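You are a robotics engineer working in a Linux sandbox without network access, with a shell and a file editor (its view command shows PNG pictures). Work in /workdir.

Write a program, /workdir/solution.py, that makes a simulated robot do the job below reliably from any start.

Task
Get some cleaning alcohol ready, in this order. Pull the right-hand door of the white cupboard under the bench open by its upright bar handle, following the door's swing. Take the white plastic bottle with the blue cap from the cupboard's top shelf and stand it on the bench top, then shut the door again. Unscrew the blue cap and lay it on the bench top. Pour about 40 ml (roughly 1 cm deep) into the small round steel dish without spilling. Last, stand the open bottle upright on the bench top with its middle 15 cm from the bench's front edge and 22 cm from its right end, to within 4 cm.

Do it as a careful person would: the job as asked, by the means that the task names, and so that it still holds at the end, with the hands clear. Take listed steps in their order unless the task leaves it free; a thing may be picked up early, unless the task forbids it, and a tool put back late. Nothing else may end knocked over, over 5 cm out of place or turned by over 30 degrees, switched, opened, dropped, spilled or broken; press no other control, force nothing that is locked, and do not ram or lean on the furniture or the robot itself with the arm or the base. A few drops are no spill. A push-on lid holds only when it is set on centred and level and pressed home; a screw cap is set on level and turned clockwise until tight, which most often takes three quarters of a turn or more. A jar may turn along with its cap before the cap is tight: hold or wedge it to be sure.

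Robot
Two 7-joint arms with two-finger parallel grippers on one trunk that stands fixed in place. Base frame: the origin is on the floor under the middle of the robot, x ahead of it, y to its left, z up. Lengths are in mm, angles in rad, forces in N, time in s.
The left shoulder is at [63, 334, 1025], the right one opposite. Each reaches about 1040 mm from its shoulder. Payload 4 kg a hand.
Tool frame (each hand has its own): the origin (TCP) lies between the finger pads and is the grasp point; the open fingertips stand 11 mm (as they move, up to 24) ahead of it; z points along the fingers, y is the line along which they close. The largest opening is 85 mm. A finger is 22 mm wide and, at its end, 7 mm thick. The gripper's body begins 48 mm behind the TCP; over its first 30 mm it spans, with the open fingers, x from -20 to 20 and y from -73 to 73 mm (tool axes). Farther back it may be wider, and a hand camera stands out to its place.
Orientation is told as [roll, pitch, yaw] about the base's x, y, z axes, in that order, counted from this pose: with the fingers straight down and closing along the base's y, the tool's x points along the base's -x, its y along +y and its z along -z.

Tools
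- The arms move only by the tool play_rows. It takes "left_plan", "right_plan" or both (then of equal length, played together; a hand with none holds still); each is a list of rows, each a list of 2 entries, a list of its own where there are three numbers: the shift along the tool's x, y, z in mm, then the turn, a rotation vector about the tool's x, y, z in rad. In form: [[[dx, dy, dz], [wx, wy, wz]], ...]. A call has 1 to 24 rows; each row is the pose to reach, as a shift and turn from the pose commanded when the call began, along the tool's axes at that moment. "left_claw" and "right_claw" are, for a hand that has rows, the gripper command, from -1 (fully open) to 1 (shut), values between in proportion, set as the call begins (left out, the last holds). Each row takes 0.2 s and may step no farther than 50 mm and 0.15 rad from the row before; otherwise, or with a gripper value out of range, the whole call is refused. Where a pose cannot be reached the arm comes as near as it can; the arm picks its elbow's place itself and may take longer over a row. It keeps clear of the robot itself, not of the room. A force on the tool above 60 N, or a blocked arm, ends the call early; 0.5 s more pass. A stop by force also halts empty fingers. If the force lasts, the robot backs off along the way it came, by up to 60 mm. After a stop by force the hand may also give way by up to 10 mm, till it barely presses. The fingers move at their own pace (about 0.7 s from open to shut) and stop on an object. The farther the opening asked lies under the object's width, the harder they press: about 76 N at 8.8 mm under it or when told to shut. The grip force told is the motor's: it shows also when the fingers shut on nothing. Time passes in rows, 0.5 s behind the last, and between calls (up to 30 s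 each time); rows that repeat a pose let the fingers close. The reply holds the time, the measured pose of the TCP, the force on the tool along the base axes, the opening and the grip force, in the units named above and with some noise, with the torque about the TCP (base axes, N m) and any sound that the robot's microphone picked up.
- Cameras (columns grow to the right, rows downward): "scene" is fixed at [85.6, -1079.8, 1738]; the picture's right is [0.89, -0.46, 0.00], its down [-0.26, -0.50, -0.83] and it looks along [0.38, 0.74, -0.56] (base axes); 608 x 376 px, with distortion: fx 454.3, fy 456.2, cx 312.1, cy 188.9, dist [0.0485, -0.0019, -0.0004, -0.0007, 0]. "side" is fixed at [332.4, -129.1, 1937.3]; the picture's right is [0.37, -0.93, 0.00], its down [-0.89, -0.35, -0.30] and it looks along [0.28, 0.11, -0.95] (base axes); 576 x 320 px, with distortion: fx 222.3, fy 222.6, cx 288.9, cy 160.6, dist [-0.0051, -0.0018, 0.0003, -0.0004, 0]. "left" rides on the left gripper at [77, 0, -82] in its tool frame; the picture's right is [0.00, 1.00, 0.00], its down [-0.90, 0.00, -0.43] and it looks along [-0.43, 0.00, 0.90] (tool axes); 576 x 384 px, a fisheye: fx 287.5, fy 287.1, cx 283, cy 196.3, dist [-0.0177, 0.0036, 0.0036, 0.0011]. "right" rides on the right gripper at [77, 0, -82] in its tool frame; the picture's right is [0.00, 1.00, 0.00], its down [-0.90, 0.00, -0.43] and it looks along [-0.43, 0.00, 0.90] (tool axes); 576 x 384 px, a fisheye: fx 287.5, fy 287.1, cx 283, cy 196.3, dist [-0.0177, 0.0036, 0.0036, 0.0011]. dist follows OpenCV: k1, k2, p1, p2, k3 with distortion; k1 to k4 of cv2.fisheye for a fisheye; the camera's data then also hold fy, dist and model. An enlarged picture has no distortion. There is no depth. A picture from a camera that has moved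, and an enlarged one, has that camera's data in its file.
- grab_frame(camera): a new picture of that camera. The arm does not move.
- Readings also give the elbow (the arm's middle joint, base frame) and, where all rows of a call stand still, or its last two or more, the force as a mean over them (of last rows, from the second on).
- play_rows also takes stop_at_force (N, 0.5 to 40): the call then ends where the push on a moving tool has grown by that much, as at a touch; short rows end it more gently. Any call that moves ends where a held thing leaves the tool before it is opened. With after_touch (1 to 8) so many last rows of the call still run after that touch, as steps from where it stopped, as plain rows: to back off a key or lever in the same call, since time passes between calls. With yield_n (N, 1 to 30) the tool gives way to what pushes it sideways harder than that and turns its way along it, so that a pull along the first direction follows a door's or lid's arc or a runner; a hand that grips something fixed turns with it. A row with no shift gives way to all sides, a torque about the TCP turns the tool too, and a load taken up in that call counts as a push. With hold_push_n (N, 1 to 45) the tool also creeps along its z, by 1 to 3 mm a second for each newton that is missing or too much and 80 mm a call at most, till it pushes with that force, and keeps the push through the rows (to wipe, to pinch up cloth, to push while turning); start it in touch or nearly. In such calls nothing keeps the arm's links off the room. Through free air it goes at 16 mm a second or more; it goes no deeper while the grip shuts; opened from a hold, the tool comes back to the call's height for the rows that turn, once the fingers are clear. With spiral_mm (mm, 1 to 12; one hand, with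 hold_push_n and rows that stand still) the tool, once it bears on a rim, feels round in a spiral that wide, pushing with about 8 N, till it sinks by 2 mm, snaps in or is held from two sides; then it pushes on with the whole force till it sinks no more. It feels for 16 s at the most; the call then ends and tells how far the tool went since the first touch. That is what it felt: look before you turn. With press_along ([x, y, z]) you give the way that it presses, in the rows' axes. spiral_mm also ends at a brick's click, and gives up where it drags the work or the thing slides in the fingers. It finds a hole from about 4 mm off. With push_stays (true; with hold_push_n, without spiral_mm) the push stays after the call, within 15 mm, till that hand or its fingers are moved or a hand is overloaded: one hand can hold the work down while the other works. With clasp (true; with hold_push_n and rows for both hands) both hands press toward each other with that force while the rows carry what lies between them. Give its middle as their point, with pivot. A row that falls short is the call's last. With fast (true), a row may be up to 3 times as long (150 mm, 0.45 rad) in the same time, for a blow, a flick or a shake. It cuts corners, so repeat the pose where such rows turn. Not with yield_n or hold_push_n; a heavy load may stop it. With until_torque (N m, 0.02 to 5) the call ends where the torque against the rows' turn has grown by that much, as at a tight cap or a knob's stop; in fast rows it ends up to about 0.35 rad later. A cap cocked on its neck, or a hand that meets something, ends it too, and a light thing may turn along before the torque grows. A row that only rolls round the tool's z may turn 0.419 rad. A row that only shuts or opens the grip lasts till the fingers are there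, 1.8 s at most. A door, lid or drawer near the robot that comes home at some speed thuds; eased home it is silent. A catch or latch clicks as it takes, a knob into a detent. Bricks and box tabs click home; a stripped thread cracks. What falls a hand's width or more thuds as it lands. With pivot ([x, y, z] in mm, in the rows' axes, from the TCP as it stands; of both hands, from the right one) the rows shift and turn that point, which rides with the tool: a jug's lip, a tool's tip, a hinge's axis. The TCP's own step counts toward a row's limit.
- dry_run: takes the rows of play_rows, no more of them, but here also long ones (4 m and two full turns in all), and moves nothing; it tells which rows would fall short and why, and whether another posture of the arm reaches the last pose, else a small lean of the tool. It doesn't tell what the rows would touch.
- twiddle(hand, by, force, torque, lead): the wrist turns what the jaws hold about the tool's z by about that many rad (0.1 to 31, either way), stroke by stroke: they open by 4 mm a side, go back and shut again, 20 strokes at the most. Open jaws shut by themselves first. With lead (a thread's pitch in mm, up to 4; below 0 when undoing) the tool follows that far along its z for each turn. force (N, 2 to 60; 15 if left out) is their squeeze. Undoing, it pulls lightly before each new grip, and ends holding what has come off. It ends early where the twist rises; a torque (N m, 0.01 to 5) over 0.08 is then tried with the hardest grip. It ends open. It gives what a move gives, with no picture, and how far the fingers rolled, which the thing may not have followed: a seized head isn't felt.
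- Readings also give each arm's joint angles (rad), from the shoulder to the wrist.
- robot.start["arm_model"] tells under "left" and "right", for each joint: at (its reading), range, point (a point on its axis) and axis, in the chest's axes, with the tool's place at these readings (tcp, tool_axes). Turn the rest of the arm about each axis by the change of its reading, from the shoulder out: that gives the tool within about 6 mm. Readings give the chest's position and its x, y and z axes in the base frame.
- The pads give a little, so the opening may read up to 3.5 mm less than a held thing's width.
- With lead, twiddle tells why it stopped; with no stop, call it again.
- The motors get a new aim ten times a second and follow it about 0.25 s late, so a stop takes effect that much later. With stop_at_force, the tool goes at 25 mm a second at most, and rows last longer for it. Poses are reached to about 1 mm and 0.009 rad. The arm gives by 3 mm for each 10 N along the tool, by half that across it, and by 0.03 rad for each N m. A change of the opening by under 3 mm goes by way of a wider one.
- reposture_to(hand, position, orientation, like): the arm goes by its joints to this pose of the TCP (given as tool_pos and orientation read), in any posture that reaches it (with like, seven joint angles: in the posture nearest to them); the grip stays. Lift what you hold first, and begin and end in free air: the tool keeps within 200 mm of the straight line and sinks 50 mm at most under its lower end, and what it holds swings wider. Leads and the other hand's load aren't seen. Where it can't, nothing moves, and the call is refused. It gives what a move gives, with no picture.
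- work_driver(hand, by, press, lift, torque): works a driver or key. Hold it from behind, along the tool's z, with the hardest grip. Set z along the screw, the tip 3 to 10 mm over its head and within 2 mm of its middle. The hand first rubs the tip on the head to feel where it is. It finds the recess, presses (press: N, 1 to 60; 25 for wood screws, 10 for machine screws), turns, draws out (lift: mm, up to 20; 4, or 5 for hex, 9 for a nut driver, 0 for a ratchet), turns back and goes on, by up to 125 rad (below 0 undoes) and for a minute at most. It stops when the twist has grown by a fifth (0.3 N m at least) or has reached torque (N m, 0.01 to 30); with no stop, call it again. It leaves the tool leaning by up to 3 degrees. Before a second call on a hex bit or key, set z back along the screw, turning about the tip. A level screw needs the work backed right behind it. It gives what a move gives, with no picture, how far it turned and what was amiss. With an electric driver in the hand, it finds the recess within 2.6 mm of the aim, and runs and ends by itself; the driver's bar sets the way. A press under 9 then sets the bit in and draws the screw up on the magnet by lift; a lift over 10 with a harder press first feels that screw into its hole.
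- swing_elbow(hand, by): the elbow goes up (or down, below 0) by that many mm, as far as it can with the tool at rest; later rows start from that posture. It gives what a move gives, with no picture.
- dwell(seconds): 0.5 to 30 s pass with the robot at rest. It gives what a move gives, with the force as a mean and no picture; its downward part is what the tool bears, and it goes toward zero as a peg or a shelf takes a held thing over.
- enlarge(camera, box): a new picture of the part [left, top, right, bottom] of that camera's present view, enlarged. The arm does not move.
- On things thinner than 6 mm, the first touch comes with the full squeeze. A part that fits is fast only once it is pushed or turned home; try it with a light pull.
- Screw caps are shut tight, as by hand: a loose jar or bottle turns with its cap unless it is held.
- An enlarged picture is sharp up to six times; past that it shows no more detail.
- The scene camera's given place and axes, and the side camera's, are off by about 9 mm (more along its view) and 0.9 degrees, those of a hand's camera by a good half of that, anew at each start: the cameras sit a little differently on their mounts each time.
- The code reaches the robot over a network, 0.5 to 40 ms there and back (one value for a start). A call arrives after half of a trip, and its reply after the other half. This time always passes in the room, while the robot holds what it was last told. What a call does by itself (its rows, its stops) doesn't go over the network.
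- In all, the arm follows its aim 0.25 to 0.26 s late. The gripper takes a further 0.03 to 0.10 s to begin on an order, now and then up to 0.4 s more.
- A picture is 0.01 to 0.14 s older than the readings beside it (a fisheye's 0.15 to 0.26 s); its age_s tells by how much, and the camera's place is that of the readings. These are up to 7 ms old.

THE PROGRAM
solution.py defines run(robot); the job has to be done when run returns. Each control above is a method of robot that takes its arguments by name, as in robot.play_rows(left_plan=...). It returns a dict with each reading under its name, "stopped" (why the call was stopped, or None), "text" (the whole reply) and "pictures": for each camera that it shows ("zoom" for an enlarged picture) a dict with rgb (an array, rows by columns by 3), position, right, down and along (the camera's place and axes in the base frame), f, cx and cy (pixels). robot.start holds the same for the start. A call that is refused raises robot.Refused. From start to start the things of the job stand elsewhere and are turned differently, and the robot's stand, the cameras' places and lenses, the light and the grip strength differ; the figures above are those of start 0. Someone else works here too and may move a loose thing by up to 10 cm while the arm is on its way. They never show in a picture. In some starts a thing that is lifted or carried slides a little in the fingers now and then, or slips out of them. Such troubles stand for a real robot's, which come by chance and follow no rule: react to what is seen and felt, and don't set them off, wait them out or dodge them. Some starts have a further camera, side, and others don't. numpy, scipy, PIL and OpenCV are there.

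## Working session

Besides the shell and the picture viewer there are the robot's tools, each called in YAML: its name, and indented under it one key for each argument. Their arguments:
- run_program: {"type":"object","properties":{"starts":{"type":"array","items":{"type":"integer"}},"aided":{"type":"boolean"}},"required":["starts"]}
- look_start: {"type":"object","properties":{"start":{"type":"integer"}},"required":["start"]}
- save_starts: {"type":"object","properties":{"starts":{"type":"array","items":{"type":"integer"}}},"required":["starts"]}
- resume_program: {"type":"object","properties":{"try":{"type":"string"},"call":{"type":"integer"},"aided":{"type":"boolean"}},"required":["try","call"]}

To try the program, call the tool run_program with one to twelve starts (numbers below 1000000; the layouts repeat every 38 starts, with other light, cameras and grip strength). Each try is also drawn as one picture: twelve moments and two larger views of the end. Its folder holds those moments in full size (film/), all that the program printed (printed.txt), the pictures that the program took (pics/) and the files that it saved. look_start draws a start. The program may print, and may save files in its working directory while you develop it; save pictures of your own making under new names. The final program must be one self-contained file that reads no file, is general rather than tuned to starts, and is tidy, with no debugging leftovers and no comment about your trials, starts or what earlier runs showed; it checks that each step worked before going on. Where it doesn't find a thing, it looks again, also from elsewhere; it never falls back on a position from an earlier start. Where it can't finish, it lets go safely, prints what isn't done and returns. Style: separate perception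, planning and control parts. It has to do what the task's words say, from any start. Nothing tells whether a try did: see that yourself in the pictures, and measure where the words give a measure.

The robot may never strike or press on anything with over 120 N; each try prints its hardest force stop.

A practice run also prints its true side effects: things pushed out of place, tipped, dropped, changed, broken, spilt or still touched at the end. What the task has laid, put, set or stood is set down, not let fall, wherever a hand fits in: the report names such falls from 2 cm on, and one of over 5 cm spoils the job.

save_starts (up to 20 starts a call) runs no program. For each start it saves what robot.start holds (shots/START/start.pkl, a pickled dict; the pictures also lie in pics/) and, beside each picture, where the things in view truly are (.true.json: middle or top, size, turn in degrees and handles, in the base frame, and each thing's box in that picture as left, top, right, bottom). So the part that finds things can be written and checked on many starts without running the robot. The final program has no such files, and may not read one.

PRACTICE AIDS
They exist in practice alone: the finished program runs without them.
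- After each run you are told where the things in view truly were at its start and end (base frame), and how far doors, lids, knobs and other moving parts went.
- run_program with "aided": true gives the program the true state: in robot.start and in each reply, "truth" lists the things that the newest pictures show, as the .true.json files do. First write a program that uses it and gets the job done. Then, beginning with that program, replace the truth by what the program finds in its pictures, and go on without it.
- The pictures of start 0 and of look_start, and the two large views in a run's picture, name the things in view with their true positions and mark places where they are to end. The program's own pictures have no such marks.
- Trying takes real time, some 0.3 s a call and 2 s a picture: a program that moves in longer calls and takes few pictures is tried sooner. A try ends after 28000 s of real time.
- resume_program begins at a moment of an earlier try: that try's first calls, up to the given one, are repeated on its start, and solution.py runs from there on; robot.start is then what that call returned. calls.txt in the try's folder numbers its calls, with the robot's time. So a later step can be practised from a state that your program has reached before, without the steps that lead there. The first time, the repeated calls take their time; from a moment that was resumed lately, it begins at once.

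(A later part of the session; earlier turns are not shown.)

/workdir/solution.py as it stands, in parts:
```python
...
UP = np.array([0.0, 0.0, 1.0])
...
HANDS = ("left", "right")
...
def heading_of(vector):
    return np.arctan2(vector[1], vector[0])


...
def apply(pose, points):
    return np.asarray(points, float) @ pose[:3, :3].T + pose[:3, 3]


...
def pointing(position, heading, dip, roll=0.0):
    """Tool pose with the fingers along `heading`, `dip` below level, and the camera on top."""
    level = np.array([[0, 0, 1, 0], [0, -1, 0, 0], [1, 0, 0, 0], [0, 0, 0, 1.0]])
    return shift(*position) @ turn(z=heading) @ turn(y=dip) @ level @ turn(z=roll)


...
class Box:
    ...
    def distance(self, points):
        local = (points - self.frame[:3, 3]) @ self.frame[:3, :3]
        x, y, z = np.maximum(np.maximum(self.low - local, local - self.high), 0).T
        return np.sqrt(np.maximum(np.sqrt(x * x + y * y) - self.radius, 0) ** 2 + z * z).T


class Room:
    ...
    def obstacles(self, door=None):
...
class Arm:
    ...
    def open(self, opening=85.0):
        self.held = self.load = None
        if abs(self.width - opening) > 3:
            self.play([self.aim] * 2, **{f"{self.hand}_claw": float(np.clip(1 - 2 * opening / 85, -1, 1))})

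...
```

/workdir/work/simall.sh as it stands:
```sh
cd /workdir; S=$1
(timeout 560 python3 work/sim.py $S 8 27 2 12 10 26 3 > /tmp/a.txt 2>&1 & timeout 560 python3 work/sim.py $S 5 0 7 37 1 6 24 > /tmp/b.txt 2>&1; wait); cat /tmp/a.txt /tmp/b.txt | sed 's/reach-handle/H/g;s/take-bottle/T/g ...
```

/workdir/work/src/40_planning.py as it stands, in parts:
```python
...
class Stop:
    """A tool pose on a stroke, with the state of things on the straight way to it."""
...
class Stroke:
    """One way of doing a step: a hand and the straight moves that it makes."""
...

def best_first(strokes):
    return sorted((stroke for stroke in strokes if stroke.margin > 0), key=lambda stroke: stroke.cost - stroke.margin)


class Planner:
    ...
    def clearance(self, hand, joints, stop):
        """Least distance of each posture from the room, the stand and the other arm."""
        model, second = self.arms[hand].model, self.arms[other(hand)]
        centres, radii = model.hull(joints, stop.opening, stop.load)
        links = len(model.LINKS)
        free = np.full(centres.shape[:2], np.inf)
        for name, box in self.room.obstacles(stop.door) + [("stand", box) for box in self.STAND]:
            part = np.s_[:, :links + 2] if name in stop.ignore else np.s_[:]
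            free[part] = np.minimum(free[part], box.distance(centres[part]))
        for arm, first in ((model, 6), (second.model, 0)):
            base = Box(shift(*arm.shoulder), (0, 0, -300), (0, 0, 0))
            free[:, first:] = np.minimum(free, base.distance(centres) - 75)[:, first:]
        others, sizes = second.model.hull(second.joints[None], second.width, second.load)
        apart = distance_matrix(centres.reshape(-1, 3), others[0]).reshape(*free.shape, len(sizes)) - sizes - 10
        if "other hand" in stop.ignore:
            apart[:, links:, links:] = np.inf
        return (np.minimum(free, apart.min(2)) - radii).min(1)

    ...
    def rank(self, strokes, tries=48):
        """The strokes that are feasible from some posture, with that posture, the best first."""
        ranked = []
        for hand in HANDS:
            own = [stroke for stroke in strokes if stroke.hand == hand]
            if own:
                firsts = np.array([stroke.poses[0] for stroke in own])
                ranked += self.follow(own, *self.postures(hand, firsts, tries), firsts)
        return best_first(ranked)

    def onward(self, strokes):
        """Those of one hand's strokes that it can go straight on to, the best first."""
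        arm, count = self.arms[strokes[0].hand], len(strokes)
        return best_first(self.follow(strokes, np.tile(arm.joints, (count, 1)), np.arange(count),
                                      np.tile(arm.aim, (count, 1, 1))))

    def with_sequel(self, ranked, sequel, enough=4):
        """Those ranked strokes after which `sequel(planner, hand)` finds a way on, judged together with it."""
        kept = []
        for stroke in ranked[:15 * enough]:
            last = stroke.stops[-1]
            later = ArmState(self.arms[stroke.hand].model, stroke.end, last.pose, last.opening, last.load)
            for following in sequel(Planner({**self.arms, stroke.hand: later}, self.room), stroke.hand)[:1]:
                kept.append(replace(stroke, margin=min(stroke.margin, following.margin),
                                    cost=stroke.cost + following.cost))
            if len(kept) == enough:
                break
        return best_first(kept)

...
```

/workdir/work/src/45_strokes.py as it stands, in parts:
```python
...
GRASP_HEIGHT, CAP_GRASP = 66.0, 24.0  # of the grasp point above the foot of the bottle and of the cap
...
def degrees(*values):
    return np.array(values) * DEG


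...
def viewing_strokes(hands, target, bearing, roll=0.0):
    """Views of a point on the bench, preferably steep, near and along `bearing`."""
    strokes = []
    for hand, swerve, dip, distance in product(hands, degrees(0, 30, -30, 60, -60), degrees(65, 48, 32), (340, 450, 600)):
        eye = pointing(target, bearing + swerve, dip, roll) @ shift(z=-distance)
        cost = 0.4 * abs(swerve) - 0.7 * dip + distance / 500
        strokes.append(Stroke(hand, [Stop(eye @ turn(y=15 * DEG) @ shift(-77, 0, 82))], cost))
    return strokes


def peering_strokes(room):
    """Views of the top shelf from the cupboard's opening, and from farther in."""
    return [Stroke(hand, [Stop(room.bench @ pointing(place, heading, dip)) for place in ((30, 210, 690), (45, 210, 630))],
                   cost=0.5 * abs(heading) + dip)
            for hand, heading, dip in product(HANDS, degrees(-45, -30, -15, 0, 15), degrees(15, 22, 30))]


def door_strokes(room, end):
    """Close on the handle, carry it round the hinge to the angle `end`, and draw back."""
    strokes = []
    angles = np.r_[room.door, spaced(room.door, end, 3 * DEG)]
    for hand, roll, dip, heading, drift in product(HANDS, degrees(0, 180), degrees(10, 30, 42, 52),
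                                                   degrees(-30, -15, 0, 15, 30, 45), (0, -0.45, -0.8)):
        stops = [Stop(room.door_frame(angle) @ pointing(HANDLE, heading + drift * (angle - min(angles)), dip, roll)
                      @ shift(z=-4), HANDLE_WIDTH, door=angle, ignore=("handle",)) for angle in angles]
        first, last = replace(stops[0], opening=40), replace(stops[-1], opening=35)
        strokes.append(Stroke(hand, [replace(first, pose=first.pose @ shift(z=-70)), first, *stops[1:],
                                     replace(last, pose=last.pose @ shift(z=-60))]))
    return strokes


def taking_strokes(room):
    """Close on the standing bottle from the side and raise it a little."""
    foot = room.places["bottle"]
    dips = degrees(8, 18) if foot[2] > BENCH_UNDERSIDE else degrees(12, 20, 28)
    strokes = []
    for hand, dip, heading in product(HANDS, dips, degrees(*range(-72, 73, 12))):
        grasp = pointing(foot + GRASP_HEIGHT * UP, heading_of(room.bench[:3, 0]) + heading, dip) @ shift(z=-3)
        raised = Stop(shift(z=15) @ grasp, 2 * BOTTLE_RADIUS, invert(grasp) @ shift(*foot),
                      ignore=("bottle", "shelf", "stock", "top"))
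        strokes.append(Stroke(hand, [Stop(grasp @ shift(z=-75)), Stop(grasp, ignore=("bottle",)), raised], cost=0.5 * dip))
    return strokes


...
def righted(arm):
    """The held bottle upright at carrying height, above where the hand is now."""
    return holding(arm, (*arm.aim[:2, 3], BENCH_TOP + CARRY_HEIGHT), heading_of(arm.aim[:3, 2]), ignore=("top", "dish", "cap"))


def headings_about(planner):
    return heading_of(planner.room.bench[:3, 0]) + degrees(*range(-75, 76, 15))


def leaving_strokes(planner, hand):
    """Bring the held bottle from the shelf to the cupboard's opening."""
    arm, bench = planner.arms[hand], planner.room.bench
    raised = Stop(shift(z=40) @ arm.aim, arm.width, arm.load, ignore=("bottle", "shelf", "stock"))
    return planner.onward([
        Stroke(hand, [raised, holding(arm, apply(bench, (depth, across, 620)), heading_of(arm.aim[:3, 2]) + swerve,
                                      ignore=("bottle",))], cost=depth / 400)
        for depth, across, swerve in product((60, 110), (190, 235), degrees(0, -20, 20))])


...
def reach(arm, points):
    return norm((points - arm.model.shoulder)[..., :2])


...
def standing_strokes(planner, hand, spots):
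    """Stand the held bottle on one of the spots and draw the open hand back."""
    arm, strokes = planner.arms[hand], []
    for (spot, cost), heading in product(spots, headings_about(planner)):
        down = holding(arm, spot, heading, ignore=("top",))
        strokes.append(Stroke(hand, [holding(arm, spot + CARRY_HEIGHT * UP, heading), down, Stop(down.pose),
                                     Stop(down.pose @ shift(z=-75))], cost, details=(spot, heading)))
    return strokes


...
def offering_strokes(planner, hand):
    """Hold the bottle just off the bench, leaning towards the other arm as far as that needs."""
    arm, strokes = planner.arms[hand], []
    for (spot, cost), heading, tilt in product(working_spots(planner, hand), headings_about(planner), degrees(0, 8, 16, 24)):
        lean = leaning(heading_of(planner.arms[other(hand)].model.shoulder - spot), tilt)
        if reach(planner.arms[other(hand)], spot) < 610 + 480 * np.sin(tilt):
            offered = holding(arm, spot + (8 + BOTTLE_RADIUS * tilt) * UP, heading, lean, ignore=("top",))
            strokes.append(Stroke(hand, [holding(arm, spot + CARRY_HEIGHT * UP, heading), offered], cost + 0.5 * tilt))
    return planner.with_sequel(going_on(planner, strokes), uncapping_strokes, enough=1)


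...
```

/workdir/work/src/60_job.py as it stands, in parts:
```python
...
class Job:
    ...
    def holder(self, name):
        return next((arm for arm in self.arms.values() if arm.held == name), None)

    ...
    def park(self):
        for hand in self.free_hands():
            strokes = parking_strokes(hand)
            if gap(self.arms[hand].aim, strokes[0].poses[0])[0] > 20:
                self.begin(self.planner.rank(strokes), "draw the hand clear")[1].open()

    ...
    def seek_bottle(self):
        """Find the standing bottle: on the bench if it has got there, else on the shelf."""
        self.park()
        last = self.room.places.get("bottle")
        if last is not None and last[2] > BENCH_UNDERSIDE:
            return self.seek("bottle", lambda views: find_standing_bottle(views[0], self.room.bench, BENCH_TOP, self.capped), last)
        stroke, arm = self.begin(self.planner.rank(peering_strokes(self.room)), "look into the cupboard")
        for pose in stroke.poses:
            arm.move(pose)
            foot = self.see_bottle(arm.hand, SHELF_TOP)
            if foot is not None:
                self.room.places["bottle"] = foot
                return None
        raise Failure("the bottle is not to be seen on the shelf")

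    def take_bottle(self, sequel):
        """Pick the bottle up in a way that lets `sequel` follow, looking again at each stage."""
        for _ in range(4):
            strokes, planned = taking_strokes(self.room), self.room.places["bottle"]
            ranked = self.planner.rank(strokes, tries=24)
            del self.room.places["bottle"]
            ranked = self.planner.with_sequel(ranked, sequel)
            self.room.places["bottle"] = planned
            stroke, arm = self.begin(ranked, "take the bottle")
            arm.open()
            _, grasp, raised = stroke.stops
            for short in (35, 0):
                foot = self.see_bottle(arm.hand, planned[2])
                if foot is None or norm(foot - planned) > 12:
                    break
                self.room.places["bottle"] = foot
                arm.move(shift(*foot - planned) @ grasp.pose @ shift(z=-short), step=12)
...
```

```bash
cd /workdir && python3 - <<'E'
p='work/src/45_strokes.py'; s=open(p).read()
s=s.replace("degrees(8, 18) if","degrees(10) if")
a=s.index('def peering_strokes'); b=s.index('def door_strokes')
s=s[:a]+'''def peering_strokes(planner):
    """Views of the top shelf from the cupboard's opening, preferably with the nearer arm."""
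    bench = planner.room.bench
    return [Stroke(hand, [Stop(bench @ pointing(place, heading, dip)) for place in ((30, 210, 690), (30, 210, 620))],
                   cost=0.5 * abs(heading) + dip + reach(arm, apply(bench, (200, 210, 0))) / 150)
            for (hand, arm), heading, dip in product(planner.arms.items(), degrees(-30, -15, 0, 15), degrees(15, 22, 30))]


'''+s[b:]
open(p,'w').write(s)
s=s.replace("uncapping_strokes, enough=1)","uncapping_strokes, tries=12)"); open(p,'w').write(s)
p='work/src/40_planning.py'; s=open(p).read()
s=s.replace("sequel, enough=4)","sequel, tries=40)").replace("ranked[:15 * enough]","ranked[:tries]").replace("            if len(kept) == enough:\n","            if kept and kept[-1].margin > 0.7 * stroke.margin:\n")
open(p,'w').write(s)
p='work/src/60_job.py'; s=open(p).read()
s=s.replace("peering_strokes(self.room)","peering_strokes(self.planner)")
s=s.replace('''            strokes, planned = taking_strokes(self.room), self.room.places["bottle"]
            ranked = self.planner.rank(strokes, tries=24)
            del self.room.places["bottle"]
            ranked = self.planner.with_sequel(ranked, sequel)
            self.room.places["bottle"] = planned
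''','''            planned = self.room.places["bottle"]
            ranked = self.planner.with_sequel(taking_strokes(self.planner), sequel)
            if not ranked or ranked[0].margin < 0.3:
                self.park()
                ranked = self.planner.with_sequel(taking_strokes(self.planner), sequel)
''')
open(p,'w').write(s)
p='work/src/45_strokes.py'; s=open(p).read()
s=s.replace('''def taking_strokes(room):
    """Close on the standing bottle from the side and raise it a little."""
    foot = room.places["bottle"]
''','''def taking_strokes(planner):
    """Close on the standing bottle from the side and raise it a little."""
    foot = planner.room.places["bottle"]
''').replace("degrees(*range(-72, 73, 12))):\n        grasp = pointing(foot + GRASP_HEIGHT * UP, heading_of(room.bench[:3, 0]) + heading, dip)","headings_about(planner)):\n        grasp = pointing(foot + GRASP_HEIGHT * UP, heading, dip)")
s=s.replace("raised], cost=0.5 * dip))\n    return strokes","raised], cost=0.5 * dip))\n    return planner.rank(strokes, tries=24)")
s=s.replace('ignore=("bottle", "shelf", "stock", "top")','ignore=("shelf", "stock", "top")').replace('ignore=("bottle", "shelf", "stock")','ignore=("shelf", "stock")').replace(''' + swerve,
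                                      ignore=("bottle",))], cost''',''' + swerve)],
               cost''').replace("range(-75, 76, 15)","range(-72, 73, 12)")
open(p,'w').write(s)
p='work/src/40_planning.py'; s=open(p).read()
s=s.replace('''        for name, box in self.room.obstacles(stop.door) + [("stand", box) for box in self.STAND]:
            part = np.s_[:, :links + 2] if name in stop.ignore else np.s_[:]
            free[part] = np.minimum(free[part], box.distance(centres[part]))
''','''        for name, box in self.room.obstacles(stop.door) + [("stand", box) for box in self.STAND]:
            if name != "bottle" or all(holder.load is None for holder in (stop, *self.arms.values())):
                part = np.s_[:, :links + 2] if name in stop.ignore else np.s_[:]
                free[part] = np.minimum(free[part], box.distance(centres[part]))
''')
open(p,'w').write(s)
E
cat work/src/*.py work/dev.py work/aided.py > solution.py; bash work/simall.sh 1
```

```text
8 [251. 244.] H:l0.9 H:r0.6 T:r1.0 leav:1.0 set-down:r1.0 H:r0.9 H:l0.4 T:r1.0 offe:1.0 C:l1.0 lay-down:l1.0 pour:0.6 plac:0.6 sim 634 cpu 14
27 [148. 215.] H:l1.0 H:r0.4 T:r1.0 leav:1.0 set-down:r1.0 H:r0.8 H:l0.6 T:l0.6 offe:0.6 C:r0.6 lay-down:r1.0 pour:0.6 plac:0.6 sim 625 cpu 16
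2 [161. 241.] H:l0.9 H:r0.4 T:r1.0 leav:1.0 set-down:r1.0 H:r0.7 H:l0.9 T:l1.0 offe:1.0 C:r1.0 lay-down:r1.0 pour:0.6 plac:0.6 sim 635 cpu 12
12 [155. 259.] H:l0.9 H:r0.6 T:r0.7 leav:1.0 set-down:r1.0 H:r0.9 H:r0.6 T:r1.0 offe:1.0 C:l1.0 lay-down:l1.0 pour:0.6 plac:0.6 sim 618 cpu 10
10 [261. 236.] H:l1.0 H:r0.5 T:r1.0 leav:1.0 set-down:r1.0 H:r0.9 H:l0.9 T:r1.0 offe:1.0 C:l1.0 lay-down:l1.0 pour:0.7 plac:0.6 sim 599 cpu 11
26 [141. 266.] H:l0.9 H:r0.6 T:r0.5 leav:1.0 set-down:r1.0 H:r0.9 H:r0.6 T:l0.9 offe:0.9 C:r0.9 lay-down:r1.0 pour:0.6 plac:0.6 sim 639 cpu 10
3 [181. 216.] H:l1.0 H:r0.6 T:r1.0 leav:1.0 set-down:r1.0 H:r0.9 H:l0.6 T:l0.9 offe:0.9 C:r0.9 lay-down:r1.0 pour:0.7 plac:0.6 sim 630 cpu 10
5 [223. 269.] H:l1.0 H:r0.6 T:r0.4 leav:1.0 set-down:r1.0 H:r0.9 H:l0.9 T:r1.0 offe:1.0 C:l1.0 lay-down:l1.0 pour:0.6 plac:0.6 sim 601 cpu 10
0 [249. 242.] H:l1.0 H:r0.8 T:r1.0 leav:1.0 set-down:r1.0 H:r1.0 H:r0.8 T:l1.0 offe:1.0 C:r1.0 lay-down:r1.0 pour:0.7 plac:0.6 sim 634 cpu 12
7 [224. 233.] H:l1.0 H:r0.6 T:r1.0 leav:1.0 set-down:r1.0 H:r1.0 H:l1.0 T:l1.0 offe:1.0 C:r1.0 lay-down:r0.9 pour:0.6 plac:0.6 sim 610 cpu 13
Traceback (most recent call last):
  File "/workdir/work/sim.py", line 71, in <module>
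    try: step(); break
         ~~~~^^
  File "/workdir/work/src/60_job.py", line 258, in unscrew_cap
    holder, offer = self.bottle_ready_for(offering_strokes)
                    ~~~~~~~~~~~~~~~~~~~~~^^^^^^^^^^^^^^^^^^
  File "/workdir/work/sim.py", line 60, in r
    a,st=_r(s,q); LOG.append(f'{q.__name__[:4]}:{st.margin:.1f}'); return a,st
         ~~^^^^^
  File "/workdir/work/src/60_job.py", line 200, in bottle_ready_for
    arm = self.holder("bottle") or self.take_bottle(sequel)
                                   ~~~~~~~~~~~~~~~~^^^^^^^^
  File "/workdir/work/src/60_job.py", line 160, in take_bottle
    ranked = self.planner.with_sequel(taking_strokes(self.planner), sequel)
  File "/workdir/work/src/40_planning.py", line 202, in with_sequel
    for following in sequel(Planner({**self.arms, stroke.hand: later}, self.room), stroke.hand)[:1]:
                     ~~~~~~^^^^^^^^^^^^^^^^^^^^^^^^^^^^^^^^^^^^^^^^^^^^^^^^^^^^^^^^^^^^^^^^^^^^
  File "/workdir/work/src/45_strokes.py", line 161, in offering_strokes
    return planner.with_sequel(going_on(planner, strokes), uncapping_strokes, tries=12)
                               ~~~~~~~~^^^^^^^^^^^^^^^^^^
  File "/workdir/work/src/45_strokes.py", line 142, in going_on
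    first = righted(planner.arms[strokes[0].hand])
                                 ~~~~~~~^^^
IndexError: list index out of range
```

```bash
cd /workdir && python3 - <<'E'
p='work/src/45_strokes.py'; s=open(p).read()
s=s.replace('''    first = righted(planner.arms[strokes[0].hand])
    return planner.onward([replace(stroke, stops=[first, *stroke.stops]) for stroke in strokes])''','''    return planner.onward([replace(stroke, stops=[righted(planner.arms[stroke.hand]), *stroke.stops])
                           for stroke in strokes])''')
open(p,'w').write(s)
p='work/src/40_planning.py'; s=open(p).read()
s=s.replace('''        arm, count = self.arms[strokes[0].hand], len(strokes)
''','''        if not strokes:
            return []
        arm, count = self.arms[strokes[0].hand], len(strokes)
''').replace('''        for stroke in ranked[:tries]:
''','''        for stroke in best_first(stroke for hand in HANDS for stroke in of_hand(ranked, hand)[:tries]):
''').replace("own = [stroke for stroke in strokes if stroke.hand == hand]","own = of_hand(strokes, hand)").replace('''def best_first(''','''def of_hand(strokes, hand):
    return [stroke for stroke in strokes if stroke.hand == hand]


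def best_first(''').replace("sequel, tries=40)","sequel, tries=30)")
open(p,'w').write(s)
E
cat work/src/*.py work/dev.py work/aided.py > solution.py; (python3 work/sim.py 1 37 1 24 13 > /tmp/a.txt 2>&1 & python3 work/sim.py 1 6 31 > /tmp/b.txt 2>&1; wait); cat /tmp/a.txt /tmp/b.txt | sed 's/reach-handle/H/g;s/take-bottle/T/g;s/reach-cap/C/g' | cut -c1-400
```

```text
37 [252. 219.] H:r1.0 H:r1.0 T:l0.6 leav:0.6 set-down:l1.0 H:r0.9 H:r1.0 T:r1.0 offe:1.0 C:l1.0 lay-down:l1.0 pour:0.6 plac:0.6 sim 630 cpu 13
1 [263. 225.] H:l1.0 H:r0.9 T:r1.0 leav:1.0 set-down:r1.0 H:r1.0 H:l1.0 T:l1.0 offe:1.0 C:r1.0 lay-down:r1.0 pour:0.7 plac:0.6 sim 603 cpu 11
24 [242. 255.] H:l1.0 H:r0.4 T:r0.8 leav:1.0 set-down:r1.0 H:r0.9 H:l0.9 T:r1.0 offe:1.0 C:l1.0 lay-down:l0.9 pour:0.6 plac:0.6 sim 606 cpu 10
13 [149. 211.] H:l1.0 H:r0.9 T:r1.0 leav:1.0 set-down:r1.0 H:r1.0 H:l1.0 T:l1.0 offe:1.0 C:r1.0 lay-down:r1.0 pour:0.6 plac:0.6 sim 602 cpu 10
6 [268. 203.] H:r1.0 H:r1.0 T:l0.8 leav:0.8 set-down:l1.0 H:r0.9 H:l1.0 T:r1.0 offe:1.0 C:l1.0 lay-down:l1.0 T:l0.6 pour:0.6 plac:0.6 sim 637 cpu 17
31 [224. 242.] H:r1.0 H:r1.0 T:l1.0 leav:1.0 set-down:l1.0 H:r0.9 H:l1.0 T:r1.0 offe:1.0 C:l1.0 lay-down:l1.0 T:l0.7 pour:0.7 plac:0.6 sim 634 cpu 18
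```

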